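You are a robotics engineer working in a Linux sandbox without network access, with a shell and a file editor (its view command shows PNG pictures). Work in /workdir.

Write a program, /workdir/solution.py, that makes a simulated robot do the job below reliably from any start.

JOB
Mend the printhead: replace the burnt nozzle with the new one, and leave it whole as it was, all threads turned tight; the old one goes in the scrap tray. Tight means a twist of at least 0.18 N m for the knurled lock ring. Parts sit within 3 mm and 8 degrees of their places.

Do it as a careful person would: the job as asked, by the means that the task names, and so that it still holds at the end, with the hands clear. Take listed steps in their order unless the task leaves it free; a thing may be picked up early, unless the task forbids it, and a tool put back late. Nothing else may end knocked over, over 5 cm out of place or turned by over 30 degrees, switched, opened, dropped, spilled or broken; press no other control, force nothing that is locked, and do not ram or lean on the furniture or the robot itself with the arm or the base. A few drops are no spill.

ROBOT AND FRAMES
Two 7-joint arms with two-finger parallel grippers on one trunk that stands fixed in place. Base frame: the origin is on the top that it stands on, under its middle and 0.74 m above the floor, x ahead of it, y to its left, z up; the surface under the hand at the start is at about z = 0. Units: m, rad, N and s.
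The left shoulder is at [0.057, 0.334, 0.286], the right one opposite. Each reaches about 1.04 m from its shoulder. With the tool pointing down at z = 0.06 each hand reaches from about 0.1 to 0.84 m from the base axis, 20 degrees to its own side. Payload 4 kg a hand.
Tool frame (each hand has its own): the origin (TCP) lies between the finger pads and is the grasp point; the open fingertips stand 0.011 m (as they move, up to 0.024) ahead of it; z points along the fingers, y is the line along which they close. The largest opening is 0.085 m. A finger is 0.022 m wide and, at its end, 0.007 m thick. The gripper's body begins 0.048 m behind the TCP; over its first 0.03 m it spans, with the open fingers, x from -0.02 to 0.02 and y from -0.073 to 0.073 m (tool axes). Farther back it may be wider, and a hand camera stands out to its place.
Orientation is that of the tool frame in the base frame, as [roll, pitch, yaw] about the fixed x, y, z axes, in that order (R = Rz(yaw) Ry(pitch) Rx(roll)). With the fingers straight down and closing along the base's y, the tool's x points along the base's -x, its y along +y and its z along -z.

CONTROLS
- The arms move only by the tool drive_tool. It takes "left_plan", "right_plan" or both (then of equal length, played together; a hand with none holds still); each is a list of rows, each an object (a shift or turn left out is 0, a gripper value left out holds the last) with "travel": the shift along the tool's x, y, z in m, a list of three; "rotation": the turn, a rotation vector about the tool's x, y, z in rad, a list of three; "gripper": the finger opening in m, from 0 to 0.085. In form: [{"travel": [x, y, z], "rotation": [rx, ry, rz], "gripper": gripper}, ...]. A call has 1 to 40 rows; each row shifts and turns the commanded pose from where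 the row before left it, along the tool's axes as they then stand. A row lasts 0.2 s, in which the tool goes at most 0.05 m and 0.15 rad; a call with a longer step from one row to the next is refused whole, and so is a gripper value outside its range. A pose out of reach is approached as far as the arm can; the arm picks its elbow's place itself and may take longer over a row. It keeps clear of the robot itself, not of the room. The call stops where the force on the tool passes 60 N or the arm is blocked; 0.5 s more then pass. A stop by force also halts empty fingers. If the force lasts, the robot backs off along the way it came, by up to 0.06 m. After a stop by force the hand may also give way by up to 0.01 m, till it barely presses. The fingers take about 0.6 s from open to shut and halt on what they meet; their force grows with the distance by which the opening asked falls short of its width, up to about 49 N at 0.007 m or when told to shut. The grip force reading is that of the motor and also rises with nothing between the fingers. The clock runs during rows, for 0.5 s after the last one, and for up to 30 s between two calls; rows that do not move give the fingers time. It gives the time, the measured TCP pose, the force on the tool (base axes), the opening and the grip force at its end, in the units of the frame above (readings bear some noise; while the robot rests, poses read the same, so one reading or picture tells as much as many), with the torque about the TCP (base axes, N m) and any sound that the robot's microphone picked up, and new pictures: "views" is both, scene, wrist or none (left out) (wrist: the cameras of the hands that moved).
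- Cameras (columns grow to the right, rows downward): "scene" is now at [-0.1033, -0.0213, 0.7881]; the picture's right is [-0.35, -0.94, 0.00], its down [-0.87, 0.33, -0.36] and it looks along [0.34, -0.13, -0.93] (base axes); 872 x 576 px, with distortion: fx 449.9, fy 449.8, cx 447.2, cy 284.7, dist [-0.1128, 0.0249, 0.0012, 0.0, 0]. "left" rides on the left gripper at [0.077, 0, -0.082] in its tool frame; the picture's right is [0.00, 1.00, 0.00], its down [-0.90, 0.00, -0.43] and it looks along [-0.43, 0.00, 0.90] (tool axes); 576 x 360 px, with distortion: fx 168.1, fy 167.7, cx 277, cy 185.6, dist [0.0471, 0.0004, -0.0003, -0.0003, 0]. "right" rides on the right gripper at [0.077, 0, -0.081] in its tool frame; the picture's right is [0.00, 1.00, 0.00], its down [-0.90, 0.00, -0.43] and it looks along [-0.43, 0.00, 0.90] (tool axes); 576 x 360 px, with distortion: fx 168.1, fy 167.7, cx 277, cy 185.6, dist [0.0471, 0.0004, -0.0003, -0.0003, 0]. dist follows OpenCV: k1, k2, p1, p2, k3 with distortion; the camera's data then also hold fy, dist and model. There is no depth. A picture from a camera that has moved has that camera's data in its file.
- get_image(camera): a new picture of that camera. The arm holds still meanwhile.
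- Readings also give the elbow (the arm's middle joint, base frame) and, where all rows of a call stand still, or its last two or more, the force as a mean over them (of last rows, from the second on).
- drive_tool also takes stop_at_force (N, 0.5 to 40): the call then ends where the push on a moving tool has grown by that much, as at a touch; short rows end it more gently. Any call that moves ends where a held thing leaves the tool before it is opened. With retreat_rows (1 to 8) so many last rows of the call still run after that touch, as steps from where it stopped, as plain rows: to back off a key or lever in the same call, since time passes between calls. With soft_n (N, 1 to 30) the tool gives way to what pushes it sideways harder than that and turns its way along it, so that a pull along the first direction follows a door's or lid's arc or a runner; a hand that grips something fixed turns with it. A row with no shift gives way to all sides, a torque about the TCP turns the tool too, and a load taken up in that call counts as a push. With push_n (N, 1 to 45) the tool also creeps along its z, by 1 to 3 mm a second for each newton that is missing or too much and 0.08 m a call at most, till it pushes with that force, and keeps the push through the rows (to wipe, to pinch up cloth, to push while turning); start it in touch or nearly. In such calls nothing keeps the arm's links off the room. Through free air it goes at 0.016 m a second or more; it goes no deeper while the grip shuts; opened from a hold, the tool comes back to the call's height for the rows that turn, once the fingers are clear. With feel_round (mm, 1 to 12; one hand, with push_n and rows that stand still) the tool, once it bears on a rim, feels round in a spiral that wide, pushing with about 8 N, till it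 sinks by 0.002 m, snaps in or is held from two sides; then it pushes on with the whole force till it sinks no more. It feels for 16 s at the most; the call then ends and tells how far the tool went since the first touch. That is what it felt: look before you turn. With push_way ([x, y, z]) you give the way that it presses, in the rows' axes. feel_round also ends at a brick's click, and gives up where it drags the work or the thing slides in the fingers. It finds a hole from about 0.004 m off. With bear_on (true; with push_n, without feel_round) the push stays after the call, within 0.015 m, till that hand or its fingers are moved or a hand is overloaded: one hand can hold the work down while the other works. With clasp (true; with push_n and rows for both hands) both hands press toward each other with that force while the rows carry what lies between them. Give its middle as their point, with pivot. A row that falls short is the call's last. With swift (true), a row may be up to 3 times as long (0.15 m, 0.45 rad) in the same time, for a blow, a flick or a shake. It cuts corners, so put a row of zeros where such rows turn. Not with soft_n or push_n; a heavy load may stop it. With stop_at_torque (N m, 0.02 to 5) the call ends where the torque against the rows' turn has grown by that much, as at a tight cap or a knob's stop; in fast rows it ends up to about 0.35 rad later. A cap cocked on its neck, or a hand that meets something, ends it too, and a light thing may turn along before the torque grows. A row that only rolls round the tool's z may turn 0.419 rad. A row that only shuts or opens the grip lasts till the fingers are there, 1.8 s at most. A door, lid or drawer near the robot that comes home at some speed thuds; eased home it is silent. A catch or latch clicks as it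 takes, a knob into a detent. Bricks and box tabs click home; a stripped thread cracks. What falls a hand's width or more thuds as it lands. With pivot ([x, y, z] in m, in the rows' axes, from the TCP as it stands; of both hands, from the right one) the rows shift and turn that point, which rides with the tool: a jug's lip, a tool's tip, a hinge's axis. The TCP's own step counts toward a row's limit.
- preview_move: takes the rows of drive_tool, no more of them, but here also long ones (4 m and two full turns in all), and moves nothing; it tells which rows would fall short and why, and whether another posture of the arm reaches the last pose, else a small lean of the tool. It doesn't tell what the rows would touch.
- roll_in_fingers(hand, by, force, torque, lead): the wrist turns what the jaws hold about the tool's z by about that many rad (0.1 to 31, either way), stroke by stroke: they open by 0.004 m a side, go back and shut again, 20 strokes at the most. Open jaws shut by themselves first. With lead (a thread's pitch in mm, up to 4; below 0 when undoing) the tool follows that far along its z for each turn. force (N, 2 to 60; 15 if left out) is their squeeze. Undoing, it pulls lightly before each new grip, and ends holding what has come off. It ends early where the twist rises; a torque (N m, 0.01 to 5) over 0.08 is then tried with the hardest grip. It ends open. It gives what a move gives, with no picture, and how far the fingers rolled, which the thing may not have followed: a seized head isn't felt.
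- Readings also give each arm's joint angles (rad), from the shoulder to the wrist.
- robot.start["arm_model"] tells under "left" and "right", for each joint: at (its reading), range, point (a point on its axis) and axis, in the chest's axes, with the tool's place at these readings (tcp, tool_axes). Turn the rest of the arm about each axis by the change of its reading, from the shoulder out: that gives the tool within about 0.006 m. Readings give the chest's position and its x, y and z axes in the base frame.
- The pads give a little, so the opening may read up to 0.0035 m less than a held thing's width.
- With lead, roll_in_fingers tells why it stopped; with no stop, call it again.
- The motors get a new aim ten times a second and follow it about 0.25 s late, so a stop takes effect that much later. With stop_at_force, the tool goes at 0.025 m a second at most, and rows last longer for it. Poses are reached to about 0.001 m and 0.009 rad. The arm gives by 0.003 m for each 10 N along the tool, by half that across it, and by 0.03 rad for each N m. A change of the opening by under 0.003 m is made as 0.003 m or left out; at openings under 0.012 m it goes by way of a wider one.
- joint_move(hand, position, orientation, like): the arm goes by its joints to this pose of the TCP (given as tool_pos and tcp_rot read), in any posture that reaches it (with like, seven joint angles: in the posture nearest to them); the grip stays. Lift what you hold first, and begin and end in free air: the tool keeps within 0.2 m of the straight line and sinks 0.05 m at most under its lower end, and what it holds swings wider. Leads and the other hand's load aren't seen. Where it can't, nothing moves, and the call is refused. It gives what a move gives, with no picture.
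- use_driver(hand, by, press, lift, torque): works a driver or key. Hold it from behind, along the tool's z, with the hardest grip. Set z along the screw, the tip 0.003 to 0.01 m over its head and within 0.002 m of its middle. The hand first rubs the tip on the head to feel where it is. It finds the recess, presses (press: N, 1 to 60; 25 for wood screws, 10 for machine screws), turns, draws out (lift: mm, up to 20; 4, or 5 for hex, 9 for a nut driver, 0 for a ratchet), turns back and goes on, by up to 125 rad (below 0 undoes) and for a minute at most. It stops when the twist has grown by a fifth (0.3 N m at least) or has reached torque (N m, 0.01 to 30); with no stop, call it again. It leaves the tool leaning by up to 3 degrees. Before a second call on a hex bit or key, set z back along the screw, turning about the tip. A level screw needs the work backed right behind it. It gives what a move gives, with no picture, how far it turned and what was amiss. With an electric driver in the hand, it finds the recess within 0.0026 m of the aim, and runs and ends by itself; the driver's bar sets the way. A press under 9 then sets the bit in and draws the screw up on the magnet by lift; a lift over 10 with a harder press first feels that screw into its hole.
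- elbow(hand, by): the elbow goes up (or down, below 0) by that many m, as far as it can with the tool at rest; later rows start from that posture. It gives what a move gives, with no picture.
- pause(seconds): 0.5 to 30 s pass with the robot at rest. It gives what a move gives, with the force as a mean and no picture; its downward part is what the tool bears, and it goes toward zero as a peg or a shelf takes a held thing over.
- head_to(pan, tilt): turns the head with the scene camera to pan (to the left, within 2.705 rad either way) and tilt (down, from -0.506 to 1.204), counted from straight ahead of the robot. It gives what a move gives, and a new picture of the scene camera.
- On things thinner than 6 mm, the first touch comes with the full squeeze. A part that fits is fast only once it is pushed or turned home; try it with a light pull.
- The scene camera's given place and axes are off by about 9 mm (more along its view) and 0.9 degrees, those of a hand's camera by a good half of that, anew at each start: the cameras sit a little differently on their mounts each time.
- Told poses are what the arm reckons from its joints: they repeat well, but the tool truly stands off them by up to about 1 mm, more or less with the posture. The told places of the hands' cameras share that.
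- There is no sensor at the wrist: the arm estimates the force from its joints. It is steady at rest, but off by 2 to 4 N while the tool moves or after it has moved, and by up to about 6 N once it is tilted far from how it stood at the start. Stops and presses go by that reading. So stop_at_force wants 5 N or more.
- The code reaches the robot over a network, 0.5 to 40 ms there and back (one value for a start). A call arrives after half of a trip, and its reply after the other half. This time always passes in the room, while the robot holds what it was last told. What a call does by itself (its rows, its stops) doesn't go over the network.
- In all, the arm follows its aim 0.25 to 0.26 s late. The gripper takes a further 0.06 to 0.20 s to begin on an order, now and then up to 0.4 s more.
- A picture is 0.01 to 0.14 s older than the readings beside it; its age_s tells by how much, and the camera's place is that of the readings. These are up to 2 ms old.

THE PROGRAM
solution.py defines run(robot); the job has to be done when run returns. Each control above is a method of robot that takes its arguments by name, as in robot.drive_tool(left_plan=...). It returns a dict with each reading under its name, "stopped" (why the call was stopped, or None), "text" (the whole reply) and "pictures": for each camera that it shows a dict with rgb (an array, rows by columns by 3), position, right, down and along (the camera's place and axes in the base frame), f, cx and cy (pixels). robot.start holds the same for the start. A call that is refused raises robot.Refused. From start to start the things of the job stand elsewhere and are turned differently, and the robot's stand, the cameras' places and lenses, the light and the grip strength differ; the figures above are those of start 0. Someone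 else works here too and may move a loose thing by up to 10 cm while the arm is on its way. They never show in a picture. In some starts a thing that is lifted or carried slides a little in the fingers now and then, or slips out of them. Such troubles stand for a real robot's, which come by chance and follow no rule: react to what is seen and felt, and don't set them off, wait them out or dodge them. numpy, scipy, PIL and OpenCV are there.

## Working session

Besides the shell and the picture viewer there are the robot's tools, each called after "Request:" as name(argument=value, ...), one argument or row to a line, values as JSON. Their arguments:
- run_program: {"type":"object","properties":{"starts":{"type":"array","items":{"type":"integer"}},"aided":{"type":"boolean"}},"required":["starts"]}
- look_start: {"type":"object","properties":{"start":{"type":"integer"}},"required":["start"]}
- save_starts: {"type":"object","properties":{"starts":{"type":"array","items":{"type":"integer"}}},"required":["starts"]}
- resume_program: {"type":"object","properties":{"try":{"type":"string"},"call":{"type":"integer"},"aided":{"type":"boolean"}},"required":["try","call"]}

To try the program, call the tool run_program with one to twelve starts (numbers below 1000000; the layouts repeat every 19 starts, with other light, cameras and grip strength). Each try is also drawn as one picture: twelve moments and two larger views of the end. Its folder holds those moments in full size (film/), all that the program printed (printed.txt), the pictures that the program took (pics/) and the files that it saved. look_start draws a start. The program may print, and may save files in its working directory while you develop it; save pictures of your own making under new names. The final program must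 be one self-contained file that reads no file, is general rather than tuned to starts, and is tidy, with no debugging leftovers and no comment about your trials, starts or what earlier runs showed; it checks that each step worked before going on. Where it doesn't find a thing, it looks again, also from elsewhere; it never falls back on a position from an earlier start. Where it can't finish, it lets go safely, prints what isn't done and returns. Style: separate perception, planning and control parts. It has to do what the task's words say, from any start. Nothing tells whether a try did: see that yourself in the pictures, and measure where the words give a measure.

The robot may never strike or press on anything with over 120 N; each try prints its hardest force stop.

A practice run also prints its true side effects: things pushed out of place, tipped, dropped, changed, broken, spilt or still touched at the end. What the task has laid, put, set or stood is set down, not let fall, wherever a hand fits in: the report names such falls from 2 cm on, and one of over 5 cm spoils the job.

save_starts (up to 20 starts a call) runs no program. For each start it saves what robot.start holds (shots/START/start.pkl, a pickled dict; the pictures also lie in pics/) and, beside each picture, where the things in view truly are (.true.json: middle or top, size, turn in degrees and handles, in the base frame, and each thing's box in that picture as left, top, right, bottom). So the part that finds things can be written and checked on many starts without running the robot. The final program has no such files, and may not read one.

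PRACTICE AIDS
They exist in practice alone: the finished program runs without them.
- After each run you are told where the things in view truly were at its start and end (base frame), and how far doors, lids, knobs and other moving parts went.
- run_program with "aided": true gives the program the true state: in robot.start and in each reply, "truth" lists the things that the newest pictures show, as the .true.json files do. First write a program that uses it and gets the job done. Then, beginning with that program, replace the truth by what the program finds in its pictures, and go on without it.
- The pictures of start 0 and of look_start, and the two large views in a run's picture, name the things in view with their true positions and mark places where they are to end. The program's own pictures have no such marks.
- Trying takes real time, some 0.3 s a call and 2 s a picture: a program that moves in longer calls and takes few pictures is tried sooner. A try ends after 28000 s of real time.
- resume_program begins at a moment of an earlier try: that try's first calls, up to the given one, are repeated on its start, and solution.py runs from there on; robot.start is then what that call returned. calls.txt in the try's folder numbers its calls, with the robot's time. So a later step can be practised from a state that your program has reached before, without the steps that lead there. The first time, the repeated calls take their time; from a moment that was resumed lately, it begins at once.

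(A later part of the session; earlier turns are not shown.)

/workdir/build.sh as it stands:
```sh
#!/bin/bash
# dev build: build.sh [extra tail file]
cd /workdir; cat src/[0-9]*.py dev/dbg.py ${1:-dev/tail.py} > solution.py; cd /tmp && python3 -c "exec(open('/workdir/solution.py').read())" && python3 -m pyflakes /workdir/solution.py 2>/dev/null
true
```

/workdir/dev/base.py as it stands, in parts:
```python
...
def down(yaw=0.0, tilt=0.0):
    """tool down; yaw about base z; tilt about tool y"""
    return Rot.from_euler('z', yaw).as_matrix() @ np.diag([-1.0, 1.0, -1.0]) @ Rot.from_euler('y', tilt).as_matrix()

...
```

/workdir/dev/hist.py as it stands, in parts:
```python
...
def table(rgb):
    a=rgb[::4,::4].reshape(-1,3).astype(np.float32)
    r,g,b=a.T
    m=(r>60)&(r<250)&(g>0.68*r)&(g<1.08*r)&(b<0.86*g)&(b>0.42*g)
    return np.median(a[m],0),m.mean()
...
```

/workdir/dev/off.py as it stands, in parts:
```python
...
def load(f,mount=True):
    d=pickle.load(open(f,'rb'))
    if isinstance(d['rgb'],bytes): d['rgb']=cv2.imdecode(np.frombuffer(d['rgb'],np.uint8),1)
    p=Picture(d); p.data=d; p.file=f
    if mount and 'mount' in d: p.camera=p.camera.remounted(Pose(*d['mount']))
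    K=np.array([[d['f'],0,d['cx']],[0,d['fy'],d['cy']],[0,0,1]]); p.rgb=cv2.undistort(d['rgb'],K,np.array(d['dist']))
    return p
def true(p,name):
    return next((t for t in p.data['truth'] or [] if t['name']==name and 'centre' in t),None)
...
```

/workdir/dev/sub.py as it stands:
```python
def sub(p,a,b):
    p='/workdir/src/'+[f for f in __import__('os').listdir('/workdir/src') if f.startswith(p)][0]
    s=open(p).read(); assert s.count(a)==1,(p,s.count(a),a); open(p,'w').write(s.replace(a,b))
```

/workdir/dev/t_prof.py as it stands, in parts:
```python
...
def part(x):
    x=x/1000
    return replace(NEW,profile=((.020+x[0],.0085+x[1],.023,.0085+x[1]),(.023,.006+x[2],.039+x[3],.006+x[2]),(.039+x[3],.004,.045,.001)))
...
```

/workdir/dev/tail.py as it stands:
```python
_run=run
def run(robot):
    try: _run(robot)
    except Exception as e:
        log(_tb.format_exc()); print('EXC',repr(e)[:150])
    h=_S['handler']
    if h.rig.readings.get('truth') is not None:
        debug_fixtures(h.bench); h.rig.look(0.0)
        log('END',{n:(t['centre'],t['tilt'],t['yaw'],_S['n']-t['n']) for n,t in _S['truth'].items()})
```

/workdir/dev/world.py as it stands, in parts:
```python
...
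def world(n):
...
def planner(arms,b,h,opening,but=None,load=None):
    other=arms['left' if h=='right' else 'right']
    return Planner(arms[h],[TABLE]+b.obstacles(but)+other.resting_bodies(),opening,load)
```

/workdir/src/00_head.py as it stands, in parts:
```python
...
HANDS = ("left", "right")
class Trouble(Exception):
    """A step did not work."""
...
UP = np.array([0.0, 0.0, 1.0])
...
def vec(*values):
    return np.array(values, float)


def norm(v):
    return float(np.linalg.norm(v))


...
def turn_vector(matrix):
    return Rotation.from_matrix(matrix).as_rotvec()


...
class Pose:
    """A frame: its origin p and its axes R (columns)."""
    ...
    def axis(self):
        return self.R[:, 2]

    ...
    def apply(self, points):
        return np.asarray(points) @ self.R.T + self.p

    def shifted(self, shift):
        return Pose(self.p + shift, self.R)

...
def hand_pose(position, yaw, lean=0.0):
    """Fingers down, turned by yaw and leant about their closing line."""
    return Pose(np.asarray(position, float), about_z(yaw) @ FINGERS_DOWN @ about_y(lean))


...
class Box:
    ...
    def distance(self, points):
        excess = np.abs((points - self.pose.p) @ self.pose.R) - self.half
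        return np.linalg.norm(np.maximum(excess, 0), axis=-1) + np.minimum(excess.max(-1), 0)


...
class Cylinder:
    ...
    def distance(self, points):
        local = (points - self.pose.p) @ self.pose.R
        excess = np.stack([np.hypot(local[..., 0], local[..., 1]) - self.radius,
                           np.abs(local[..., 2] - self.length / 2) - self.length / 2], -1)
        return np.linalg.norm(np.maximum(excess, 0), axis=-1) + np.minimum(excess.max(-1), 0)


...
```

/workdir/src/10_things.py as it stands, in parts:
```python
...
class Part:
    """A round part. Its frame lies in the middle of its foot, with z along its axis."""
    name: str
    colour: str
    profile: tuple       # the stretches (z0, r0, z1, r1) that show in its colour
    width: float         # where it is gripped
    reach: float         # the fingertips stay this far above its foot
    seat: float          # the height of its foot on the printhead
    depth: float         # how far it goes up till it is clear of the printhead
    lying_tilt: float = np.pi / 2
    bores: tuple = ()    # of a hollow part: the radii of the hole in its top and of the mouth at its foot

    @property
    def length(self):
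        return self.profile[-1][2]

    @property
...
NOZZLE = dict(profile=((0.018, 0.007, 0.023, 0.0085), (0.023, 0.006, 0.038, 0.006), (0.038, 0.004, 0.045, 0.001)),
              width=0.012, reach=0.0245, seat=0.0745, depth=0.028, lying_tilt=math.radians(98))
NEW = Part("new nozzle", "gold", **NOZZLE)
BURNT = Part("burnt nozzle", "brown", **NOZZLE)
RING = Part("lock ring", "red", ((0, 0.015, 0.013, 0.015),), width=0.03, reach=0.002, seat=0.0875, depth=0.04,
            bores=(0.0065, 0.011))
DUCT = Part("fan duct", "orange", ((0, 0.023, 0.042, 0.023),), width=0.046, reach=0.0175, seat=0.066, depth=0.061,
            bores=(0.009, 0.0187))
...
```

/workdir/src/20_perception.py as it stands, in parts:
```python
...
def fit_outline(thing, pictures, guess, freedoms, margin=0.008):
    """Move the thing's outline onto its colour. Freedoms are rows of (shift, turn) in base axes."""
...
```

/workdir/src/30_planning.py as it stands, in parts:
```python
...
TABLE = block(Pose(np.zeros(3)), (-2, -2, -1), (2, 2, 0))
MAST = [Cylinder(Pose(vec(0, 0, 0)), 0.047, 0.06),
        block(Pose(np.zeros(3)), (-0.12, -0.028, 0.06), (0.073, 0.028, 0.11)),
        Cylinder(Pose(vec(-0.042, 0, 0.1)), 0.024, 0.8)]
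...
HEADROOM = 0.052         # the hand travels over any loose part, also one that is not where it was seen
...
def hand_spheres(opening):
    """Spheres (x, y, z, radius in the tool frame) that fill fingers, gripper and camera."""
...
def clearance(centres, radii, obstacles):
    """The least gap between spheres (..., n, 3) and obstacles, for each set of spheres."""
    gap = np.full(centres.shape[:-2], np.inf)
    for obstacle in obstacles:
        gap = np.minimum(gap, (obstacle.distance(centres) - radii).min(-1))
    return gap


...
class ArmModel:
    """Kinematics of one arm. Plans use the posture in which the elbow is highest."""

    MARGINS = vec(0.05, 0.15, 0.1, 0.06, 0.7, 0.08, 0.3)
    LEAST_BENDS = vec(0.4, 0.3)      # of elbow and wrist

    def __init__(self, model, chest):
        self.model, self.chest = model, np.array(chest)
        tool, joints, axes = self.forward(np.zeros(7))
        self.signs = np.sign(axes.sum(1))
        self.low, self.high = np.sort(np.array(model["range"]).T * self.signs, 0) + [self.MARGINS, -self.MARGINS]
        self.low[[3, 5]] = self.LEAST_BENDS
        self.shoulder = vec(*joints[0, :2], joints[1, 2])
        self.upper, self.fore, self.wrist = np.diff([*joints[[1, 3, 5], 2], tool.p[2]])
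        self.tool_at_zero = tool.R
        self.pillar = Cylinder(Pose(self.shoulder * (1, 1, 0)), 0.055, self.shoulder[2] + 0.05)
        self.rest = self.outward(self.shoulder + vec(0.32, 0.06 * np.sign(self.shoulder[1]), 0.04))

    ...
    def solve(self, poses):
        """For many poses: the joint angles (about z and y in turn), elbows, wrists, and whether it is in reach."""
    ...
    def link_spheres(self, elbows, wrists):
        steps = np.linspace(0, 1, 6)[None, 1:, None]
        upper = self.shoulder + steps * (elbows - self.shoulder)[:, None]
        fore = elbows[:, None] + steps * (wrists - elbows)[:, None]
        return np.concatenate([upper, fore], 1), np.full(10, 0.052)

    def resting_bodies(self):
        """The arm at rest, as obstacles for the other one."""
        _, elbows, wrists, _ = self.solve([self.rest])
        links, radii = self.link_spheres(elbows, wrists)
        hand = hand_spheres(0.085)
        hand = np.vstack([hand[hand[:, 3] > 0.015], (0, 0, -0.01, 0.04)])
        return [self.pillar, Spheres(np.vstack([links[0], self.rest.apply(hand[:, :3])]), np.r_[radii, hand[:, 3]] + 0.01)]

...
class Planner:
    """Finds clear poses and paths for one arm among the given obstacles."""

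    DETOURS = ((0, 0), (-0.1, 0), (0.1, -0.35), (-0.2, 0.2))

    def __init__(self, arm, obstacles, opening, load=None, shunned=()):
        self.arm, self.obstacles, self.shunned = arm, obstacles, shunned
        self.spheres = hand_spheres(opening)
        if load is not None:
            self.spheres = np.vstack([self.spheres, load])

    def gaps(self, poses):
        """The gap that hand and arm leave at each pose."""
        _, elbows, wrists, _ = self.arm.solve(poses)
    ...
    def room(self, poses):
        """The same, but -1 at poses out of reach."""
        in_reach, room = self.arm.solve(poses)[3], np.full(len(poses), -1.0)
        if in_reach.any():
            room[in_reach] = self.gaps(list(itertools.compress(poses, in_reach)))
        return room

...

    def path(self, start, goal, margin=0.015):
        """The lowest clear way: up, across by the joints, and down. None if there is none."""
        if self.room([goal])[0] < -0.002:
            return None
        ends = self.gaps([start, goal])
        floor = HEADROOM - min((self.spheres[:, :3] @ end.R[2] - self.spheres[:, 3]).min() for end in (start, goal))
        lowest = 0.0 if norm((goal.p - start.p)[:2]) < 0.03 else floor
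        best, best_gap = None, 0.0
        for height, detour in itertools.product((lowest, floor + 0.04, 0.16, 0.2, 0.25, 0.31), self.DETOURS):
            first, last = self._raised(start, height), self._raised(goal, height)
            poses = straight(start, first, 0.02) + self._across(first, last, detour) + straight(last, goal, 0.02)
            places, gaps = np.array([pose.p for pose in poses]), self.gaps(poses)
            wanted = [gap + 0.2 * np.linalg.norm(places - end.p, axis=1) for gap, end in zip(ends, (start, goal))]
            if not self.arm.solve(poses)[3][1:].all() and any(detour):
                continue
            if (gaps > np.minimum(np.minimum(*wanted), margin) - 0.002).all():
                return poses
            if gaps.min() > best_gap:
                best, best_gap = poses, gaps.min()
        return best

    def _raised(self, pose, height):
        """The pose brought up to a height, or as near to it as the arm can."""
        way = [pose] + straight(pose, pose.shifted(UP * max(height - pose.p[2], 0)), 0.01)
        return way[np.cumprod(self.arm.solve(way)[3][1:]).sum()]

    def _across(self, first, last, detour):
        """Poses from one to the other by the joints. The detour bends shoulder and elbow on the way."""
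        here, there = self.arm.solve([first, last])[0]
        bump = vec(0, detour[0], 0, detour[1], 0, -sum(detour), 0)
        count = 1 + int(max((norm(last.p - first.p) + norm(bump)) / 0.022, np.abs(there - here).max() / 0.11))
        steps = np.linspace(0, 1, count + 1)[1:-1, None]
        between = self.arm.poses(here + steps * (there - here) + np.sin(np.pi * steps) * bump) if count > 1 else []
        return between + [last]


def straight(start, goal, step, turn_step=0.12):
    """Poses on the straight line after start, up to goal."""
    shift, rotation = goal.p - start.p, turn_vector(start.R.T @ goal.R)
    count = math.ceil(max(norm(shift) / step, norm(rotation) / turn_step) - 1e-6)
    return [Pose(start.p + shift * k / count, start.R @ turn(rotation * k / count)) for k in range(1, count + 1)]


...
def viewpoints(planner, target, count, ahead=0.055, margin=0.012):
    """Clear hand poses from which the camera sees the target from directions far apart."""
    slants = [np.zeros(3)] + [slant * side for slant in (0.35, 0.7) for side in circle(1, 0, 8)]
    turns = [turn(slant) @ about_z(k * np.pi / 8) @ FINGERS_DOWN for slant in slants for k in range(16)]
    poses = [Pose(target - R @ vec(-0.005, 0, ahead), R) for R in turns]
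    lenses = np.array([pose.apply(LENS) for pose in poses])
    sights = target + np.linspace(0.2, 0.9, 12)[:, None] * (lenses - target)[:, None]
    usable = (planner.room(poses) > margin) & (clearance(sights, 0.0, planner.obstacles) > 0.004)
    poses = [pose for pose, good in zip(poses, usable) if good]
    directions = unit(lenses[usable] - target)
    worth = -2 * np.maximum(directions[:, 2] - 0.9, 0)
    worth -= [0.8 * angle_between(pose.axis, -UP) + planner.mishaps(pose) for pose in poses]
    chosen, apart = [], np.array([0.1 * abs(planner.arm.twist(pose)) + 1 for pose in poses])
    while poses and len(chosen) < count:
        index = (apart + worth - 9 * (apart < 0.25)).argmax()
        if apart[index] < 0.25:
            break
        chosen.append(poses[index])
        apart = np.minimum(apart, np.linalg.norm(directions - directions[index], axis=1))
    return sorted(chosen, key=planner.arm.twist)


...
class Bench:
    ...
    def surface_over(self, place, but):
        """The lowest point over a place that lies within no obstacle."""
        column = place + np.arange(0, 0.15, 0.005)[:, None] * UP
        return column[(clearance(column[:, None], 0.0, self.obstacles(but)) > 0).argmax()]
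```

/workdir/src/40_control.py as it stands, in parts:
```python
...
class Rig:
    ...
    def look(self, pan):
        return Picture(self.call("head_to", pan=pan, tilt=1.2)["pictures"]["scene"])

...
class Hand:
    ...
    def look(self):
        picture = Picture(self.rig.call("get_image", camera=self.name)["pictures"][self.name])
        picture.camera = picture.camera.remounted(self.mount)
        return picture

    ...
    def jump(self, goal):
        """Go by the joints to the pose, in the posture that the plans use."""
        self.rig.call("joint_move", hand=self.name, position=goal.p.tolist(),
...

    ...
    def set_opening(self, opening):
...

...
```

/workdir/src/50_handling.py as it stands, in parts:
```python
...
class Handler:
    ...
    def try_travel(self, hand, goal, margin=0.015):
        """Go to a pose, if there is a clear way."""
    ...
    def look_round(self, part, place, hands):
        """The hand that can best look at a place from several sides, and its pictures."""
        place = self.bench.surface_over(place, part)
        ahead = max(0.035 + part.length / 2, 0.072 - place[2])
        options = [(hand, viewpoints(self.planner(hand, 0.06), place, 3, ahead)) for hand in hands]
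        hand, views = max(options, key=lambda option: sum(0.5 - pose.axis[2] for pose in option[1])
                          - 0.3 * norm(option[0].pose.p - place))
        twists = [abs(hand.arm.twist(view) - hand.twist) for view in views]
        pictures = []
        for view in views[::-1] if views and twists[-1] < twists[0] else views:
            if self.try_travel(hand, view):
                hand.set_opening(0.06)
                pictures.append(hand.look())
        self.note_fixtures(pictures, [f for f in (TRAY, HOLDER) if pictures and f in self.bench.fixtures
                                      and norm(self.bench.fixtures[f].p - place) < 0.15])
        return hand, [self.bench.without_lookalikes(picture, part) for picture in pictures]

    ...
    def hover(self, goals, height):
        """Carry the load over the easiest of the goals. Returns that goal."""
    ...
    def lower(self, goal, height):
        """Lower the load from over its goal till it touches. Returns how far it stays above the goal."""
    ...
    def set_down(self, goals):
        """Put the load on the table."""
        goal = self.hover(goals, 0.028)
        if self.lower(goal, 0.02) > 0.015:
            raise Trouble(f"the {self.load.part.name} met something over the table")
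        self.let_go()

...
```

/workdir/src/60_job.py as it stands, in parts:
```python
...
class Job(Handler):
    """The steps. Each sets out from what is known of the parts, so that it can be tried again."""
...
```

View /workdir/runs/020_start18/film.png

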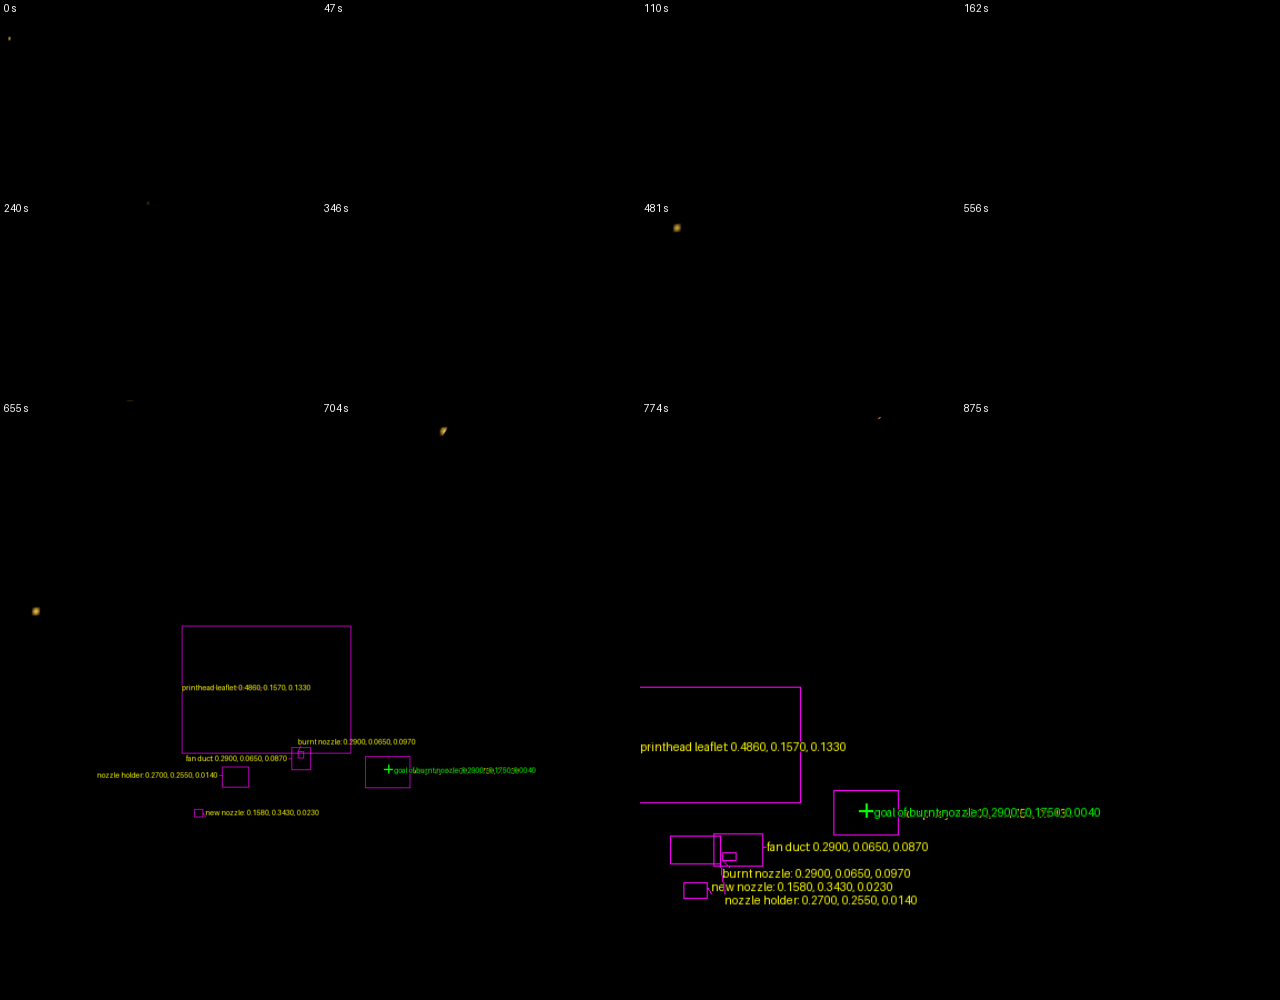

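```bash
cd /workdir && grep -B5 -A12 "^TROUBLE the right hand did not" runs/020_start37/log.txt | grep -v fixture | cut -c1-400; grep -h -o "(row [0-9]*: [^;)]*" runs/*/log.txt | sed -E 's/row [0-9]+//' | sort | uniq -c; grep -B12 -A4 "^FELT" runs/020_start16/log.txt | sed -E "s/ r \[[^]]*\]//" | cut -c1-260
```

```text
  #421 1164.4 drive r n25  p 0.3857 -0.3880 0.3294 r [-3.141, 0.007, -0.162] F [0.1, 1.2, 1.3] w 0.0605 g 0.0 q7 0.07  
NOPATH right ([0.38, -0.39, 0.326], [-0.19, 0.05, -0.0, 1.75, -0.0, 1.34, 0.0]) ([0.17, 0.338, 0.085], [1.26, 1.21, -0.0, 0.55, -0.33, 1.5, -0.04])
NOPATH right ([0.38, -0.39, 0.326], [-0.19, 0.05, -0.0, 1.75, -0.0, 1.34, 0.0]) ([0.173, 0.333, 0.084], [1.25, 1.19, -0.0, 0.59, -0.33, 1.48, -1.2])
  #423 1175.4 drive r n40  p 0.2980 0.2245 0.2443 r [2.923, 0.201, -1.025] F [0.0, 2.0, 0.9] w 0.0605 g 0.0 q7 -1.854  
  #424 1177.8 drive r n12  p 0.1600 0.3261 0.1566 r [2.81, 0.127, -1.182] F [0.0, 1.5, 0.8] w 0.0605 g 0.0 q7 -2.311  ["right hand out of reach, approached as far as the arm can: row 9 (row 9: the arm would meet the robot's body; short by 0.014 m and 0.0 rad)"]
TROUBLE the right hand did not get there: out of reach
  #425 1187.3 drive r n40  p 0.4140 -0.2921 0.3304 r [-3.099, 0.04, -0.352] F [-0.2, 1.7, 0.5] w 0.0605 g 0.1 q7 -0.297  
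  #426 1189.4 drive r n8  p 0.3813 -0.3893 0.3251 r [-3.14, 0.003, -0.185] F [0.3, 1.3, 0.0] w 0.0605 g 0.1 q7 0.049  
  #428 1199.9 drive r n40  p 0.2086 0.2962 0.1106 r [-2.986, 0.305, -0.349] F [-0.1, 0.8, -0.1] w 0.0605 g 0.0 q7 -1.164  
  #429 1200.8 drive r n2  p 0.1663 0.3173 0.0844 r [-3.003, 0.323, -0.367] F [-0.1, 0.8, 1.5] w 0.0605 g 0.1 q7 -1.23  
  #430 picture right look_round
  #431 1204.2 drive r n10  p 0.1710 0.3370 0.0840 r [-2.892, 0.244, 0.82] F [-1.2, 1.7, 0.3] w 0.0605 g 0.0 q7 -0.387  
  #432 picture right look_round
NOPATH right ([0.171, 0.337, 0.084], [1.26, 1.21, -0.0, 0.56, -0.33, 1.49, -0.42]) ([0.165, 0.33, 0.087], [1.26, 1.17, -0.0, 0.64, -0.34, 1.45, 2.72])
   pose new nozzle free [0.1572 0.3433 0.0307] 2.0 0.888 rest [0.1576 0.3432 0.0315] 0.881
LOCATED new nozzle 0.1576 0.3432 0.0225 tilt 0.0 head 0 | true [0.158, 0.343, 0.023] 0 46.0 age 0 err [-0.4  0.2 -0.5]
STEP take the fan duct off
      3 (: the arm would meet the robot's body
  #155 417.7 drive r n9 {'stop_at_force': 9} p 0.4367 0.0849 0.0254 F [-0.5, 0.9, 1.8] w 0.05 g 0.1 q7 0.19  
  #156 picture right check_place
   check lock ring 0.96 [-0.1 -0.8 -0. ]
  #157 418.7 drive r n1  p 0.4366 0.0860 0.0260 F [-0.9, -0.4, 2.9] w 0.0293 g 45.8 q7 0.188  
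  #158 420.8 drive r n8  p 0.4364 0.0855 0.0560 F [-2.0, 0.8, -0.5] w 0.0288 g 45.8 q7 0.176 HOLDERR [-1.2  0.7  9.5] tilt 0/0 
  #159 424.8 drive r n17  p 0.3389 -0.0346 0.1618 F [0.0, 0.3, 1.6] w 0.0288 g 45.4 q7 0.15 HOLDERR [-0.7 -0.3  8.3] tilt 0/0 
  #160 picture right lower
  #161 425.6 drive r n1  p 0.3395 -0.0343 0.1570 F [1.6, -1.0, 2.1] w 0.0288 g 46.2 q7 0.154 HOLDERR [-0.7  0.2  8.5] tilt 0/0 
  #162 426.4 drive r n1  p 0.3395 -0.0350 0.1536 F [0.7, 0.5, 1.0] w 0.0288 g 45.2 q7 0.159 HOLDERR [-0.9  0.4  8.1] tilt 0/0 
  #163 429.4 drive r n16 {'stop_at_force': 8} p 0.3406 -0.0344 0.1252 F [-1.2, 0.2, 1.9] w 0.0288 g 45.8 q7 0.195 HOLDERR [-0.7  0.   8.7] tilt 0/0 ['stopped in row 12 (right hand): TOUCH']
LOWERED lock ring [ 0.8  0.1 11.7]
  #164 446.5 drive r n5 {'push_n': 10, 'push_way': [0.002, 0.0, 1.0], 'feel_round': 4} p 0.3401 -0.0347 0.1247 F [10.3, 6.4, 4.7] w 0.0288 g 45.5 q7 0.178 HOLDERR [-0.8  0.   8.2] tilt 0/1 ['the right tool went since the first touch: [-0.0004, -0.0003, -0.0004
FELT [ 0.8  0.2 11.2]
TROUBLE the lock ring doesn't go down to its seat
  #165 447.9 drive r n4  p 0.3334 -0.0394 0.1604 F [-1.1, -1.0, -0.1] w 0.0288 g 46.0 q7 0.147 HOLDERR [ 1.4 -0.5  9.9] tilt 2/0 
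  #166 451.7 drive r n16  p 0.3303 0.0990 0.0476 F [-0.3, 0.4, 1.9] w 0.0288 g 45.7 q7 0.222 HOLDERR [ 0.5 -0.  10.1] tilt 1/1 
  #167 picture right lower
```

```bash
cd /workdir && ls runs/020_start16 | grep -E "lower|check" | tr '\n' ' '; cat dev/t_path.py dev/t_plan.py
```

```text
063_lower.pkl 088_lower.pkl 105_lower.pkl 133_check_place.pkl 137_lower.pkl 142_check_place.pkl 156_check_place.pkl 160_lower.pkl 167_lower.pkl 186_check_place.pkl 190_lower.pkl 196_check_place.pkl 216_check_place.pkl 231_check_place.pkl 235_lower.pkl 241_check_place.pkl 249_check_place.pkl exec(open('/workdir/dev/world.py').read())
rng=np.random.default_rng(0); bad=0; N=0; T0=time.time(); lows=[]
for n in range(19):
    arms,b,T=world(n)
    for h in HANDS:
        pl=planner(arms,b,h,0.06); a=arms[h]
        q=a.solve([a.rest])[0]; assert norm(a.poses(q)[0].p-a.rest.p)<1e-4
        if n==0: print(a.low,a.high,a.twist(a.outward(vec(.3,0,.1),1.5)))
        P=[Pose(vec(rng.uniform(.08,.55),rng.uniform(-.3,.35),rng.uniform(.04,.16)),about_z(rng.uniform(-3.2,3.2))@FINGERS_DOWN@about_y(rng.choice([0,0,.5,-.5,.8,-.8,1.05,-1.05,1.5]))) for _ in range(60)]
        P=[p for p,r in zip(P,pl.room(P)) if r>0.004][:9]+[a.rest]
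        for s,g in zip(P,P[1:]):
            path=pl.path(s,g); N+=1
            if path is None: bad+=1; print(n,h,np.round(s.p,2),np.round(a.posture(s),1),np.round(g.p,2),np.round(a.posture(g),1))
            else: lows.append((pl.gaps(path).min(),len(path),max(p.p[2] for p in path)))
print(bad,N,(time.time()-T0)/N,np.percentile(lows,[2,10,50,90,100],0))
exec(open('/workdir/dev/world.py').read())
for n in range(19):
    arms,b,T=world(n); del b.parts[DUCT],b.parts[RING]
    out=[]; t0=time.time()
    for h in HANDS:
        gp=planner(arms,b,h,BURNT.width+PLAY,BURNT,hand_spheres(BURNT.width))
        c,g=choose_grasp(gp,BURNT,b.parts[BURNT],b.tray_goals())
        out.append(f"{h} {c:.2f} {g and round(math.degrees(angle_between(g.axis,-UP)))}")
    t1=time.time(); B=b.parts.pop(BURNT)
    for h in HANDS:
        gp=planner(arms,b,h,NEW.width+PLAY,NEW,hand_spheres(NEW.width))
        c,g=choose_grasp(gp,NEW,b.parts[NEW],spins(B))
        ok=g and planner(arms,b,h,NEW.width+PLAY).path(arms[h].rest,(b.parts[NEW]@g).shifted(-APPROACH*(b.parts[NEW]@g).axis)) is not None
        out.append(f"| new {h} {c:.2f} {g and round(math.degrees(angle_between(g.axis,-UP)))} {ok}")
    print(n,*out,round(t1-t0,1),round(time.time()-t1,1))
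```

```bash
cd /workdir && cat > dev/tail_probe.py <<'E'
def run(robot):
    job=Job(robot); out=[]
    for hand in job.hands: hand.jump(hand.arm.rest); hand.set_opening(0.032)
    rng=np.random.default_rng(1)
    for hand in job.hands:
        other=job.rig.other(hand)
        pl=Planner(hand.arm,[TABLE]+MAST+other.arm.resting_bodies(),0.032); n=0
        while n<(330 if hand.name=='right' else 200):
            c=[other.arm.shoulder,other.arm.shoulder,hand.arm.shoulder,np.zeros(3)][rng.integers(4)]
            a,r=rng.uniform(-1.6,1.6),rng.uniform(0.07,0.2)
            pose=hand_pose(vec(c[0]+r*math.cos(a),c[1]+r*math.sin(a),rng.uniform(0.04,0.15)),rng.uniform(-3.2,3.2),rng.choice([0,.26,-.26,.5,-.5,.8,-.8,1.05,-1.05]))
            g=pl.room([pose])[0]
            if not -0.002<g<0.03: continue
            n+=1
            here,there=hand.arm.solve([hand.aim,pose])[0]
            poses=hand.arm.poses(here+np.linspace(0,1,13)[1:-1,None]*(there-here))+[pose]
            rows=[];h=hand.aim
            for q in poses:
                rows.append({"travel":(h.R.T@(q.p-h.p)).tolist(),"rotation":turn_vector(h.R.T@q.R).tolist()}); h=q
            try: t=robot.preview_move(**{hand.name+'_plan':rows})['text']
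            except robot.Refused as e: t='REFUSED '+str(e)
            out.append((hand.name,pose.p,pose.R,g,t))
    _pk.dump(out,open('probe.pk','wb'))
E
./build.sh dev/tail_probe.py
cat > dev/t_hold.py <<'E'
exec(open('/workdir/dev/off.py').read())
P={p.name:p for p in (NEW,BURNT,RING,DUCT)}
res={}
for f in sorted(glob.glob('runs/0[12][089]_*/*_lower.pkl')):
    p=load(f)
    if 'hold' not in p.data: continue
    n,hp,hR=p.data['hold']; part=P[n]; r=p.data['reading']; cam=p.data['cam']
    tool=Pose(np.array(r[cam+'_tool_pos']),Rotation.from_euler('xyz',r[cam+'_tcp_rot']).as_matrix()); pose=tool@Pose(hp,hR)
    t=true(p,'knurled lock ring' if part is RING else n)
    err=(np.array(t['centre'])-pose.apply(UP*part.length/2))[2]*1000 if t else np.nan
    s=fit_outline(part,[p],pose,np.eye(6)[[2]],0.012)
    res.setdefault(n,[]).append((round(err,0),round((s.pose.p-pose.p)[2]*1000,1),round(s.agreement,2)))
for n,v in res.items(): print(n,' '.join(f'{a:.0f}/{b}/{c}' for a,b,c in v))
E
python3 dev/t_hold.py
```

```text
fan duct 0/0.7/0.88 -0/-2.4/0.87 0/-1.7/0.83 -0/-2.0/0.82 -0/0.1/0.87 1/-0.4/0.84 1/-1.8/0.8 1/-2.1/0.85 1/1.8/0.89 0/0.2/0.87 0/-1.4/0.88 0/-2.0/0.87 -0/0.9/0.93 0/-2.3/0.89 -0/-0.1/0.91 -0/-0.4/0.87 -0/1.1/0.85 -0/0.4/0.87 0/0.3/0.91 0/1.0/0.87 0/-1.4/0.85 -1/-0.2/0.89 1/0.4/0.87 1/0.2/0.88 1/-1.8/0.9 0/1.0/0.87 -0/0.9/0.89 0/-2.7/0.87 -0/-3.3/0.9 0/-2.4/0.9 1/-1.2/0.9 -0/-0.8/0.89 0/-0.9/0.88 -0/-0.5/0.86 1/0.3/0.89 -0/-1.7/0.87 1/-2.6/0.84
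lock ring -1/-1.0/0.85 0/-0.5/0.86 1/4.7/0.89 -0/6.0/0.79 0/0.4/0.87 -0/2.0/0.86 0/0.0/0.85 -0/0.3/0.87 0/-0.3/0.87 -0/1.4/0.83 1/0.6/0.85 -1/-1.2/0.87 0/0.3/0.87 0/-0.7/0.87 -1/1.4/0.84 0/0.3/0.85 -0/1.5/0.87 -1/0.8/0.88 -0/2.2/0.87 -1/0.2/0.88 1/-0.9/0.84 0/0.5/0.89 0/3.2/0.85 0/1.2/0.88 -0/-0.6/0.89 0/1.0/0.88 0/-1.3/0.86 0/-0.7/0.87 3/1.7/0.84 -0/1.1/0.77 -0/-2.7/0.84 -0/2.8/0.83 -8/-8.0/0.85 -10/-11.7/0.86 -0/0.0/0.87 -1/1.9/0.9 0/0.9/0.89 -0/0.1/0.88 -1/-0.9/0.89 0/0.1/0.89
burnt nozzle 0/0.6/0.32 -1/-0.3/0.15 -6/-5.1/0.34 -1/-0.5/0.58 1/0.1/0.25 1/1.1/0.29 0/1.4/0.38 -1/1.6/0.23 -1/0.1/0.61 -3/-0.8/0.36 0/1.7/0.29 -1/2.3/0.23 -5/-2.7/0.41 -0/0.5/0.62 -1/1.0/0.47 0/1.5/0.22 -1/0.1/0.27 -0/-0.6/0.4 -1/-0.8/0.4
new nozzle -0/-0.0/0.68 0/0.9/0.72 -1/0.7/0.56 -0/0.6/0.49 0/0.6/0.59 -1/-0.4/0.52 0/-0.9/0.52 0/0.1/0.74 0/-0.8/0.53 -1/0.5/0.63 0/-0.3/0.56 -0/-0.1/0.65 -1/-0.2/0.66 -1/-1.0/0.59 1/-2.2/0.76 2/-0.4/0.6 -1/0.7/0.61 -0/2.0/0.61
```

Request:
run_program(
  starts=[37],
  aided=true,
)

```text
start 37: the program ran to its end; ended at 30 s after 534 calls; force stops 0; side effects: none; picture: runs/021_start37/film.png
truly, at the start (base frame, m): new nozzle middle [0.158, 0.343, 0.023], turned 46.0 degrees; knurled lock ring middle [0.29, 0.065, 0.094], turned -90.0 degrees; fan duct middle [0.29, 0.065, 0.087], turned -90.0 degrees; burnt nozzle middle [0.29, 0.065, 0.097], turned -90.0 degrees; scrap tray top [0.29, -0.175, 0.004], turned -90.0 degrees; printhead leaflet middle [0.486, 0.157, 0.133], turned -99.0 degrees; nozzle holder middle [0.27, 0.255, 0.014], turned -90.0 degrees; scrap tray middle [0.29, -0.175, 0.013], turned -90.0 degrees
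truly, at the end (base frame, m): new nozzle middle [0.158, 0.343, 0.023], turned 46.0 degrees; knurled lock ring middle [0.29, 0.065, 0.094], turned -90.0 degrees; fan duct middle [0.29, 0.065, 0.087], turned -90.0 degrees; burnt nozzle middle [0.29, 0.065, 0.097], turned -90.0 degrees; scrap tray top [0.29, -0.175, 0.004], turned -90.0 degrees; printhead leaflet middle [0.486, 0.157, 0.133], turned -99.0 degrees; nozzle holder middle [0.27, 0.255, 0.014], turned -90.0 degrees; scrap tray middle [0.29, -0.175, 0.013], turned -90.0 degrees
```

```bash
cd /workdir && cat > dev/t_probe.py <<'E'
exec(open('/workdir/dev/world.py').read())
import re,collections
D=pickle.load(open('runs/021_start37/probe.pk','rb')); arms,b,T=world(37)
print(D[0][4][:300])
cnt=collections.Counter(); rows=[]
for h,p,R,g,t in D:
    m=re.search(r'row 12: ([^;)]*)(; short by ([0-9.]+))?',t); why=m.group(1) if m else ('other' if 'short' in t else 'ok'); cnt[why]+=1
    pose=Pose(p,R); a=arms[h]; o=arms['left' if h=='right' else 'right']
    sp=hand_spheres(0.032); _,e,w,_=a.solve([pose]); L,Lr=a.link_spheres(e,w)
    C=np.vstack([pose.apply(sp[:,:3]),L[0]]); Rr=np.r_[sp[:,3],Lr]
    G={}
    for n,ob in (('opil',o.pillar),('oarm',o.resting_bodies()[1]),('pil',a.pillar),('m0',MAST[0]),('m1',MAST[1]),('m2',MAST[2])):
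        d=ob.distance(C)-Rr
        if n=='pil': d=d[:len(sp)]
        k=d.argmin(); G[n]=(d[k],k,C[k])
    n=min(G,key=lambda n:G[n][0]); k=G[n][1]
    rows.append((n,why,round(G[n][0]*1000),tuple(np.round(sp[k]*1000).astype(int).tolist()) if k<len(sp) else f'link{k-len(sp)}',round(G[n][2][2],2),m and m.group(3)))
print(cnt)
for n in ('opil','oarm','pil','m0','m1','m2'):
    R=[r for r in rows if r[0]==n]; print(n,len(R),'ok gaps',np.percentile([r[2] for r in R if r[1]=='ok'] or [0],[0,10,25,50]))
    print('   bad',sorted([(r[2],r[3],r[4],r[5]) for r in R if r[1] not in('ok','other')],key=lambda r:-r[0])[:22])
E
python3 dev/t_probe.py | sed 's/np.float64//g'
```

```text
every row is in reach
Counter({'ok': 491, "the arm would meet the robot's body": 21, 'other': 16, 'the arm would meet the other arm': 2})
opil 179 ok gaps [-1.    4.5   8.25 18.  ]
   bad [(9, (0, 0, -105, 45), (0.2), '0.01'), (6, (0, -39, -66, 21), (0.13), '0.005'), (6, (0, -39, -66, 21), (0.09), '0.009'), (5, (58, 24, -175, 25), (0.31), '0.015'), (4, (0, -46, -88, 21), (0.21), '0.004'), (2, (0, -46, -88, 21), (0.18), '0.011'), (2, (80, 0, -92, 23), (0.23), '0.006'), (2, (-10, -20, 22, 1), (0.06), '0.011'), (1, (0, -30, -29, 17), (0.15), '0.007'), (-1, (0, 46, -88, 21), (0.15), '0.017'), (-1, (0, -46, -88, 21), (0.11), '0.007'), (-1, (-10, -20, 22, 1), (0.04), '0.009'), (-2, (-10, 20, 22, 1), (0.07), '0.01')]
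oarm 74 ok gaps [-1.  1.  8. 17.]
   bad [(2, 'link9', (0.33), '0.004')]
pil 66 ok gaps [ 2.   6.9 14.  27. ]
   bad [(2, (0, 26, -13, 13), (0.09), '0.008'), (0, (-8, -20, 20, 4), (0.07), '0.009'), (-2, (-10, -20, 22, 1), (0.06), '0.009')]
m0 8 ok gaps [ 4.   9.2 17.  24. ]
   bad [(-2, (0, 20, 20, 4), (0.06), '0.005')]
m1 137 ok gaps [-2.   2.2  8.  17. ]
   bad [(17, (0, -30, -29, 17), (0.11), '0.055'), (4, (0, -30, -29, 17), (0.11), '0.011')]
m2 66 ok gaps [-2.   1.5  6.  13. ]
   bad [(19, 'link5', (0.53), '0.057'), (8, (0, 46, -88, 21), (0.2), '0.007'), (3, (0, -46, -88, 21), (0.2), '0.013')]
```

```bash
cd /workdir && cat > /tmp/ed.py <<'E'
exec(open('/workdir/dev/sub.py').read())
sub('30','(1, 1, 0)), 0.055, self.shoulder[2] + 0.05)','(1, 1, 0)), 0.064, self.shoulder[2] + 0.05)')
sub('30','''    DETOURS = ((0, 0), (-0.1, 0), (0.1, -0.35), (-0.2, 0.2))

''','')
s=open('/workdir/src/30_planning.py').read()
a=s.index('    def path(self'); b=s.index('def straight(')
s=s[:a]+'''    def path(self, start, goal, margin=0.015):
        """The plainest clear way: up, across by the joints, and down. None if there is none."""
        if self.room([goal])[0] < -0.002:
            return None
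        ends = self.gaps([start, goal])
        floor = HEADROOM - min((self.spheres[:, :3] @ end.R[2] - self.spheres[:, 3]).min() for end in (start, goal))
        lowest = 0.0 if norm((goal.p - start.p)[:2]) < 0.03 else floor
        best, best_gap = None, 0.0
        for height, bends, skew in self._ways((lowest, floor + 0.04, 0.16, 0.2, 0.25, 0.31)):
            first, last = self._raised(start, height), self._raised(goal, height)
            across = self._across(first, last, bends, skew)
            sags = min(pose.p[2] for pose in across) < min(first.p[2], last.p[2]) - 0.005
            if bends.any() and (sags or not self.arm.solve(across)[3].all()):
                continue
            poses = straight(start, first, 0.02) + across + straight(last, goal, 0.02)
            places, gaps = np.array([pose.p for pose in poses]), self.gaps(poses)
            wanted = [gap + 0.2 * np.linalg.norm(places - end.p, axis=1) for gap, end in zip(ends, (start, goal))]
            if (gaps > np.minimum(np.minimum(*wanted), margin) - 0.002).all():
                return poses
            if gaps.min() > best_gap:
                best, best_gap = poses, gaps.min()
        return best

    @staticmethod
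    def _ways(heights):
        """(height, how the joints bend aside on the way across, how late they do): plain ones, then random ones."""
        for height, (shoulder, elbow) in itertools.product(heights, ((0, 0), (-0.1, 0), (0.1, -0.35), (-0.2, 0.2))):
            yield height, vec(0, shoulder, 0, elbow, 0, -shoulder - elbow, 0), 1.0
        random = np.random.default_rng(0)
        for spread in np.linspace(0.15, 0.6, 400):
            bends = random.normal(0, spread, 7) * (0.5, 0.8, 0, 1.5, 0.7, 1, 1)
            yield random.choice(heights), bends, 2 ** random.uniform(-1.2, 1.2)

    def _raised(self, pose, height):
        """The pose brought up to a height, or as near to it as the arm can."""
        way = [pose] + straight(pose, pose.shifted(UP * max(height - pose.p[2], 0)), 0.01)
        return way[np.cumprod(self.arm.solve(way)[3][1:]).sum()]

    def _across(self, first, last, bends, skew):
        """Poses from one to the other by the joints."""
        here, there = self.arm.solve([first, last])[0]
        steps = np.linspace(0, 1, 400)[:, None]
        angles = here + steps * (there - here) + np.sin(np.pi * steps ** skew) * bends
        rows = np.cumsum(np.abs(np.diff(angles, axis=0) / self.arm.STEPS).max(1)).astype(int)
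        between = angles[1:-1][np.diff(rows) > 0]
        return (self.arm.poses(between) if len(between) else []) + [last]


'''+s[b:]
open('/workdir/src/30_planning.py','w').write(s)
sub('30','''    LEAST_BENDS = vec(0.4, 0.3)      # of elbow and wrist
''','''    LEAST_BENDS = vec(0.4, 0.3)      # of elbow and wrist
    STEPS = vec(0.045, 0.045, 0.045, 0.05, 0.08, 0.08, 0.11)     # the most that each joint turns in a row
''')
sub('30','''    usable = (planner.room(poses) > margin) & (clearance(sights, 0.0, planner.obstacles) > 0.004)
''','''    room = np.minimum(planner.room(poses), planner.room([pose.shifted(0.05 * UP) for pose in poses]))
    usable = (room > margin) & (clearance(sights, 0.0, planner.obstacles) > 0.004)
''')
sub('10','seat=0.0745, depth=0.028','seat=0.0745, depth=0.034')
sub('10','seat=0.0875, depth=0.04,','seat=0.0875, depth=0.044,')
sub('10','seat=0.066, depth=0.061,','seat=0.066, depth=0.072,')
sub('10','how far it goes up till it is clear of the printhead','how far it goes up till it is well clear of the printhead')
sub('50','''        """Put the load on the table."""
        goal = self.hover(goals, 0.028)
        if self.lower(goal, 0.02) > 0.015:
            raise Trouble(f"the {self.load.part.name} met something over the table")
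''','''        """Put the load on the table. It touches early if it has slid down in the fingers."""
        part, goal = self.load.part, self.hover(goals, 0.036)
        if self.lower(goal, 0.028) > max(part.length - part.reach, 0.015):
            raise Trouble(f"the {part.name} met something over the table")
''')
sub('50','''            if self.try_travel(hand, view):
                hand.set_opening(0.06)
                pictures.append(hand.look())
''','''            if self.try_travel(hand, view):
                hand.set_opening(0.06)
                pictures.append(hand.look())
            else:
                self.shunned.append(view)
''')
E
python3 /tmp/ed.py; cat > dev/t_view.py <<'E'
exec(open('/workdir/dev/world.py').read())
for n in range(19):
    arms,b,T=world(n); out=[]; t0=time.time()
    for h in HANDS:
        pl=planner(arms,b,h,0.06); place=b.surface_over(b.parts[NEW].apply(NEW.middle),NEW)
        V=viewpoints(pl,place,3,max(0.035+NEW.length/2,0.072-place[2]))
        seq=[arms[h].rest]+V+[arms[h].rest]
        P=[pl.path(s,g) for s,g in zip(seq,seq[1:])]
        out.append(f"{h} {sum(0.5-v.axis[2] for v in V):.2f} {[p and len(p) for p in P]}")
    print(n,*out,round(time.time()-t0,1))
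E
(python3 dev/t_path.py | tail -12) & python3 dev/t_view.py; wait; python3 dev/t_plan.py
```

```text
0 left 4.50 [32, 15, 15, 32] right 4.50 [34, 15, 29, 34] 0.3
1 left 4.50 [30, 15, 15, 30] right 4.50 [33, 15, 29, 33] 0.2
2 left 3.79 [35, 21, 21, 16] right 4.32 [32, 18, 27, 32] 0.3
3 left 3.79 [36, 26, 26, 16] right 4.32 [33, 11, 13, 33] 3.2
4 left 4.50 [29, 15, 29, 28] right 4.50 [23, 15, 29, 25] 0.2
5 left 4.50 [35, 19, 15, 35] right 4.44 [29, 11, 29, 37] 0.2
6 left 4.50 [26, 15, 15, 26] right 4.50 [29, 15, 15, 30] 0.2
7 left 4.32 [20, 22, 10, 13] right 4.50 [34, 15, 41, 35] 0.4
8 left 4.44 [36, 29, 11, 28] right 4.44 [25, 12, 29, 35] 0.2
9 left 4.32 [31, 17, 17, 21] right 4.50 [35, 15, 29, 35] 0.2
10 left 4.50 [30, 15, 29, 30] right 4.50 [25, 29, 15, 21] 0.2
11 left 4.20 [29, 14, 23, 38] right 4.38 [32, 18, 25, 39] 0.6
12 left 4.50 [18, 15, 29, 25] right 4.50 [31, 15, 15, 31] 0.2
13 left 4.50 [27, 15, 29, 26] right 4.50 [26, 15, 29, 26] 0.2
14 left 4.50 [29, 15, 29, 29] right 4.50 [31, 15, 29, 31] 0.2
15 left 4.50 [25, 15, 15, 24] right 4.50 [23, 15, 15, 25] 0.2
16 left 4.50 [26, 15, 15, 25] right 4.50 [32, 15, 29, 32] 0.2
17 left 4.32 [51, 26, 13, 28] right 4.50 [39, 15, 15, 39] 0.3
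18 left 3.79 [23, 21, 21, 16] right 4.32 [32, 8, 8, 33] 0.1
[-3.00433 -2.04911 -2.95433  0.4     -2.35433  0.3     -2.75433] [3.00433 2.04911 2.95433 2.47073 2.35433 1.96204 2.75433] 1.500142845974796
0 left [0.47 0.01 0.07] [0.7 0.8 0.  1.6 0.  0.8 0.5] [0.21 0.05 0.09] [2.3 1.4 0.  2.4 1.4 1.3 2.5]
0 left [0.21 0.05 0.09] [2.3 1.4 0.  2.4 1.4 1.3 2.5] [ 0.5  -0.15  0.05] [ 0.5  1.   0.   1.9 -2.2  0.9 -0.3]
[-3.00433 -2.04911 -2.95433  0.4     -2.35433  0.3     -2.75433] [3.00433 2.04911 2.95433 2.47073 2.35433 1.96204 2.75433] 1.499952975789253
14 right [ 0.12 -0.17  0.09] [ 2.1  0.9 -0.   2.2  0.5  1.1  0. ] [ 0.34 -0.18  0.1 ] [ 0.5  0.4 -0.   2.2 -0.   0.5  1.6]
3 342 0.08999220181626884 [[5.56102061e-03 8.00000000e+00 8.72210383e-02]
 [1.05479549e-02 1.30000000e+01 1.08006691e-01]
 [2.10056482e-02 2.50000000e+01 1.48221919e-01]
 [4.76014322e-02 4.20000000e+01 3.25700000e-01]
 [1.36386884e-01 7.10000000e+01 6.56994965e-01]]
0 left 0.21 0 right 0.19 0 | new left 0.19 0 True | new right 0.19 0 True 0.1 0.1
1 left 0.20 0 right 0.20 0 | new left 0.20 0 True | new right 0.19 0 True 0.1 0.1
2 left 0.21 0 right 0.20 0 | new left 1.04 30 True | new right 0.77 15 True 0.1 0.5
3 left 0.19 0 right 0.20 0 | new left 1.15 45 True | new right 0.66 15 True 0.1 0.4
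4 left 0.25 0 right 0.20 0 | new left 0.19 0 True | new right 0.20 0 True 0.1 0.1
5 left 0.21 0 right 0.19 0 | new left 0.56 15 True | new right 0.21 0 True 0.1 0.4
6 left 0.23 0 right 0.20 0 | new left 0.19 0 True | new right 0.20 0 True 0.1 0.1
7 left 0.23 0 right 0.20 0 | new left 0.81 30 True | new right 0.21 0 True 0.1 0.2
8 left 0.23 0 right 0.20 0 | new left 0.22 0 True | new right 0.25 0 True 0.1 0.1
9 left 0.20 0 right 0.20 0 | new left 0.57 15 True | new right 0.19 0 True 0.1 0.1
10 left 0.22 0 right 0.19 0 | new left 0.20 0 True | new right 0.19 0 True 0.1 0.1
11 left 0.24 0 right 0.19 0 | new left 0.63 15 True | new right 0.20 0 True 0.1 0.3
12 left 0.20 0 right 0.20 0 | new left 0.55 15 True | new right 0.20 0 True 0.1 0.3
13 left 0.20 0 right 0.20 0 | new left 0.20 0 True | new right 0.21 0 True 0.1 0.1
14 left 0.21 0 right 0.20 0 | new left 0.19 0 True | new right 0.20 0 True 0.1 0.1
15 left 0.25 0 right 0.20 0 | new left 0.20 0 True | new right 0.20 0 True 0.1 0.1
16 left 0.22 0 right 0.19 0 | new left 0.70 15 True | new right 0.35 0 True 0.1 0.3
17 left 0.19 0 right 0.20 0 | new left 0.55 15 True | new right 0.19 0 True 0.1 0.3
18 left 0.21 0 right 0.20 0 | new left 0.89 30 True | new right 0.61 15 True 0.1 0.6
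```

```bash
cd /workdir && ./build.sh
```

```text
(no output)
```

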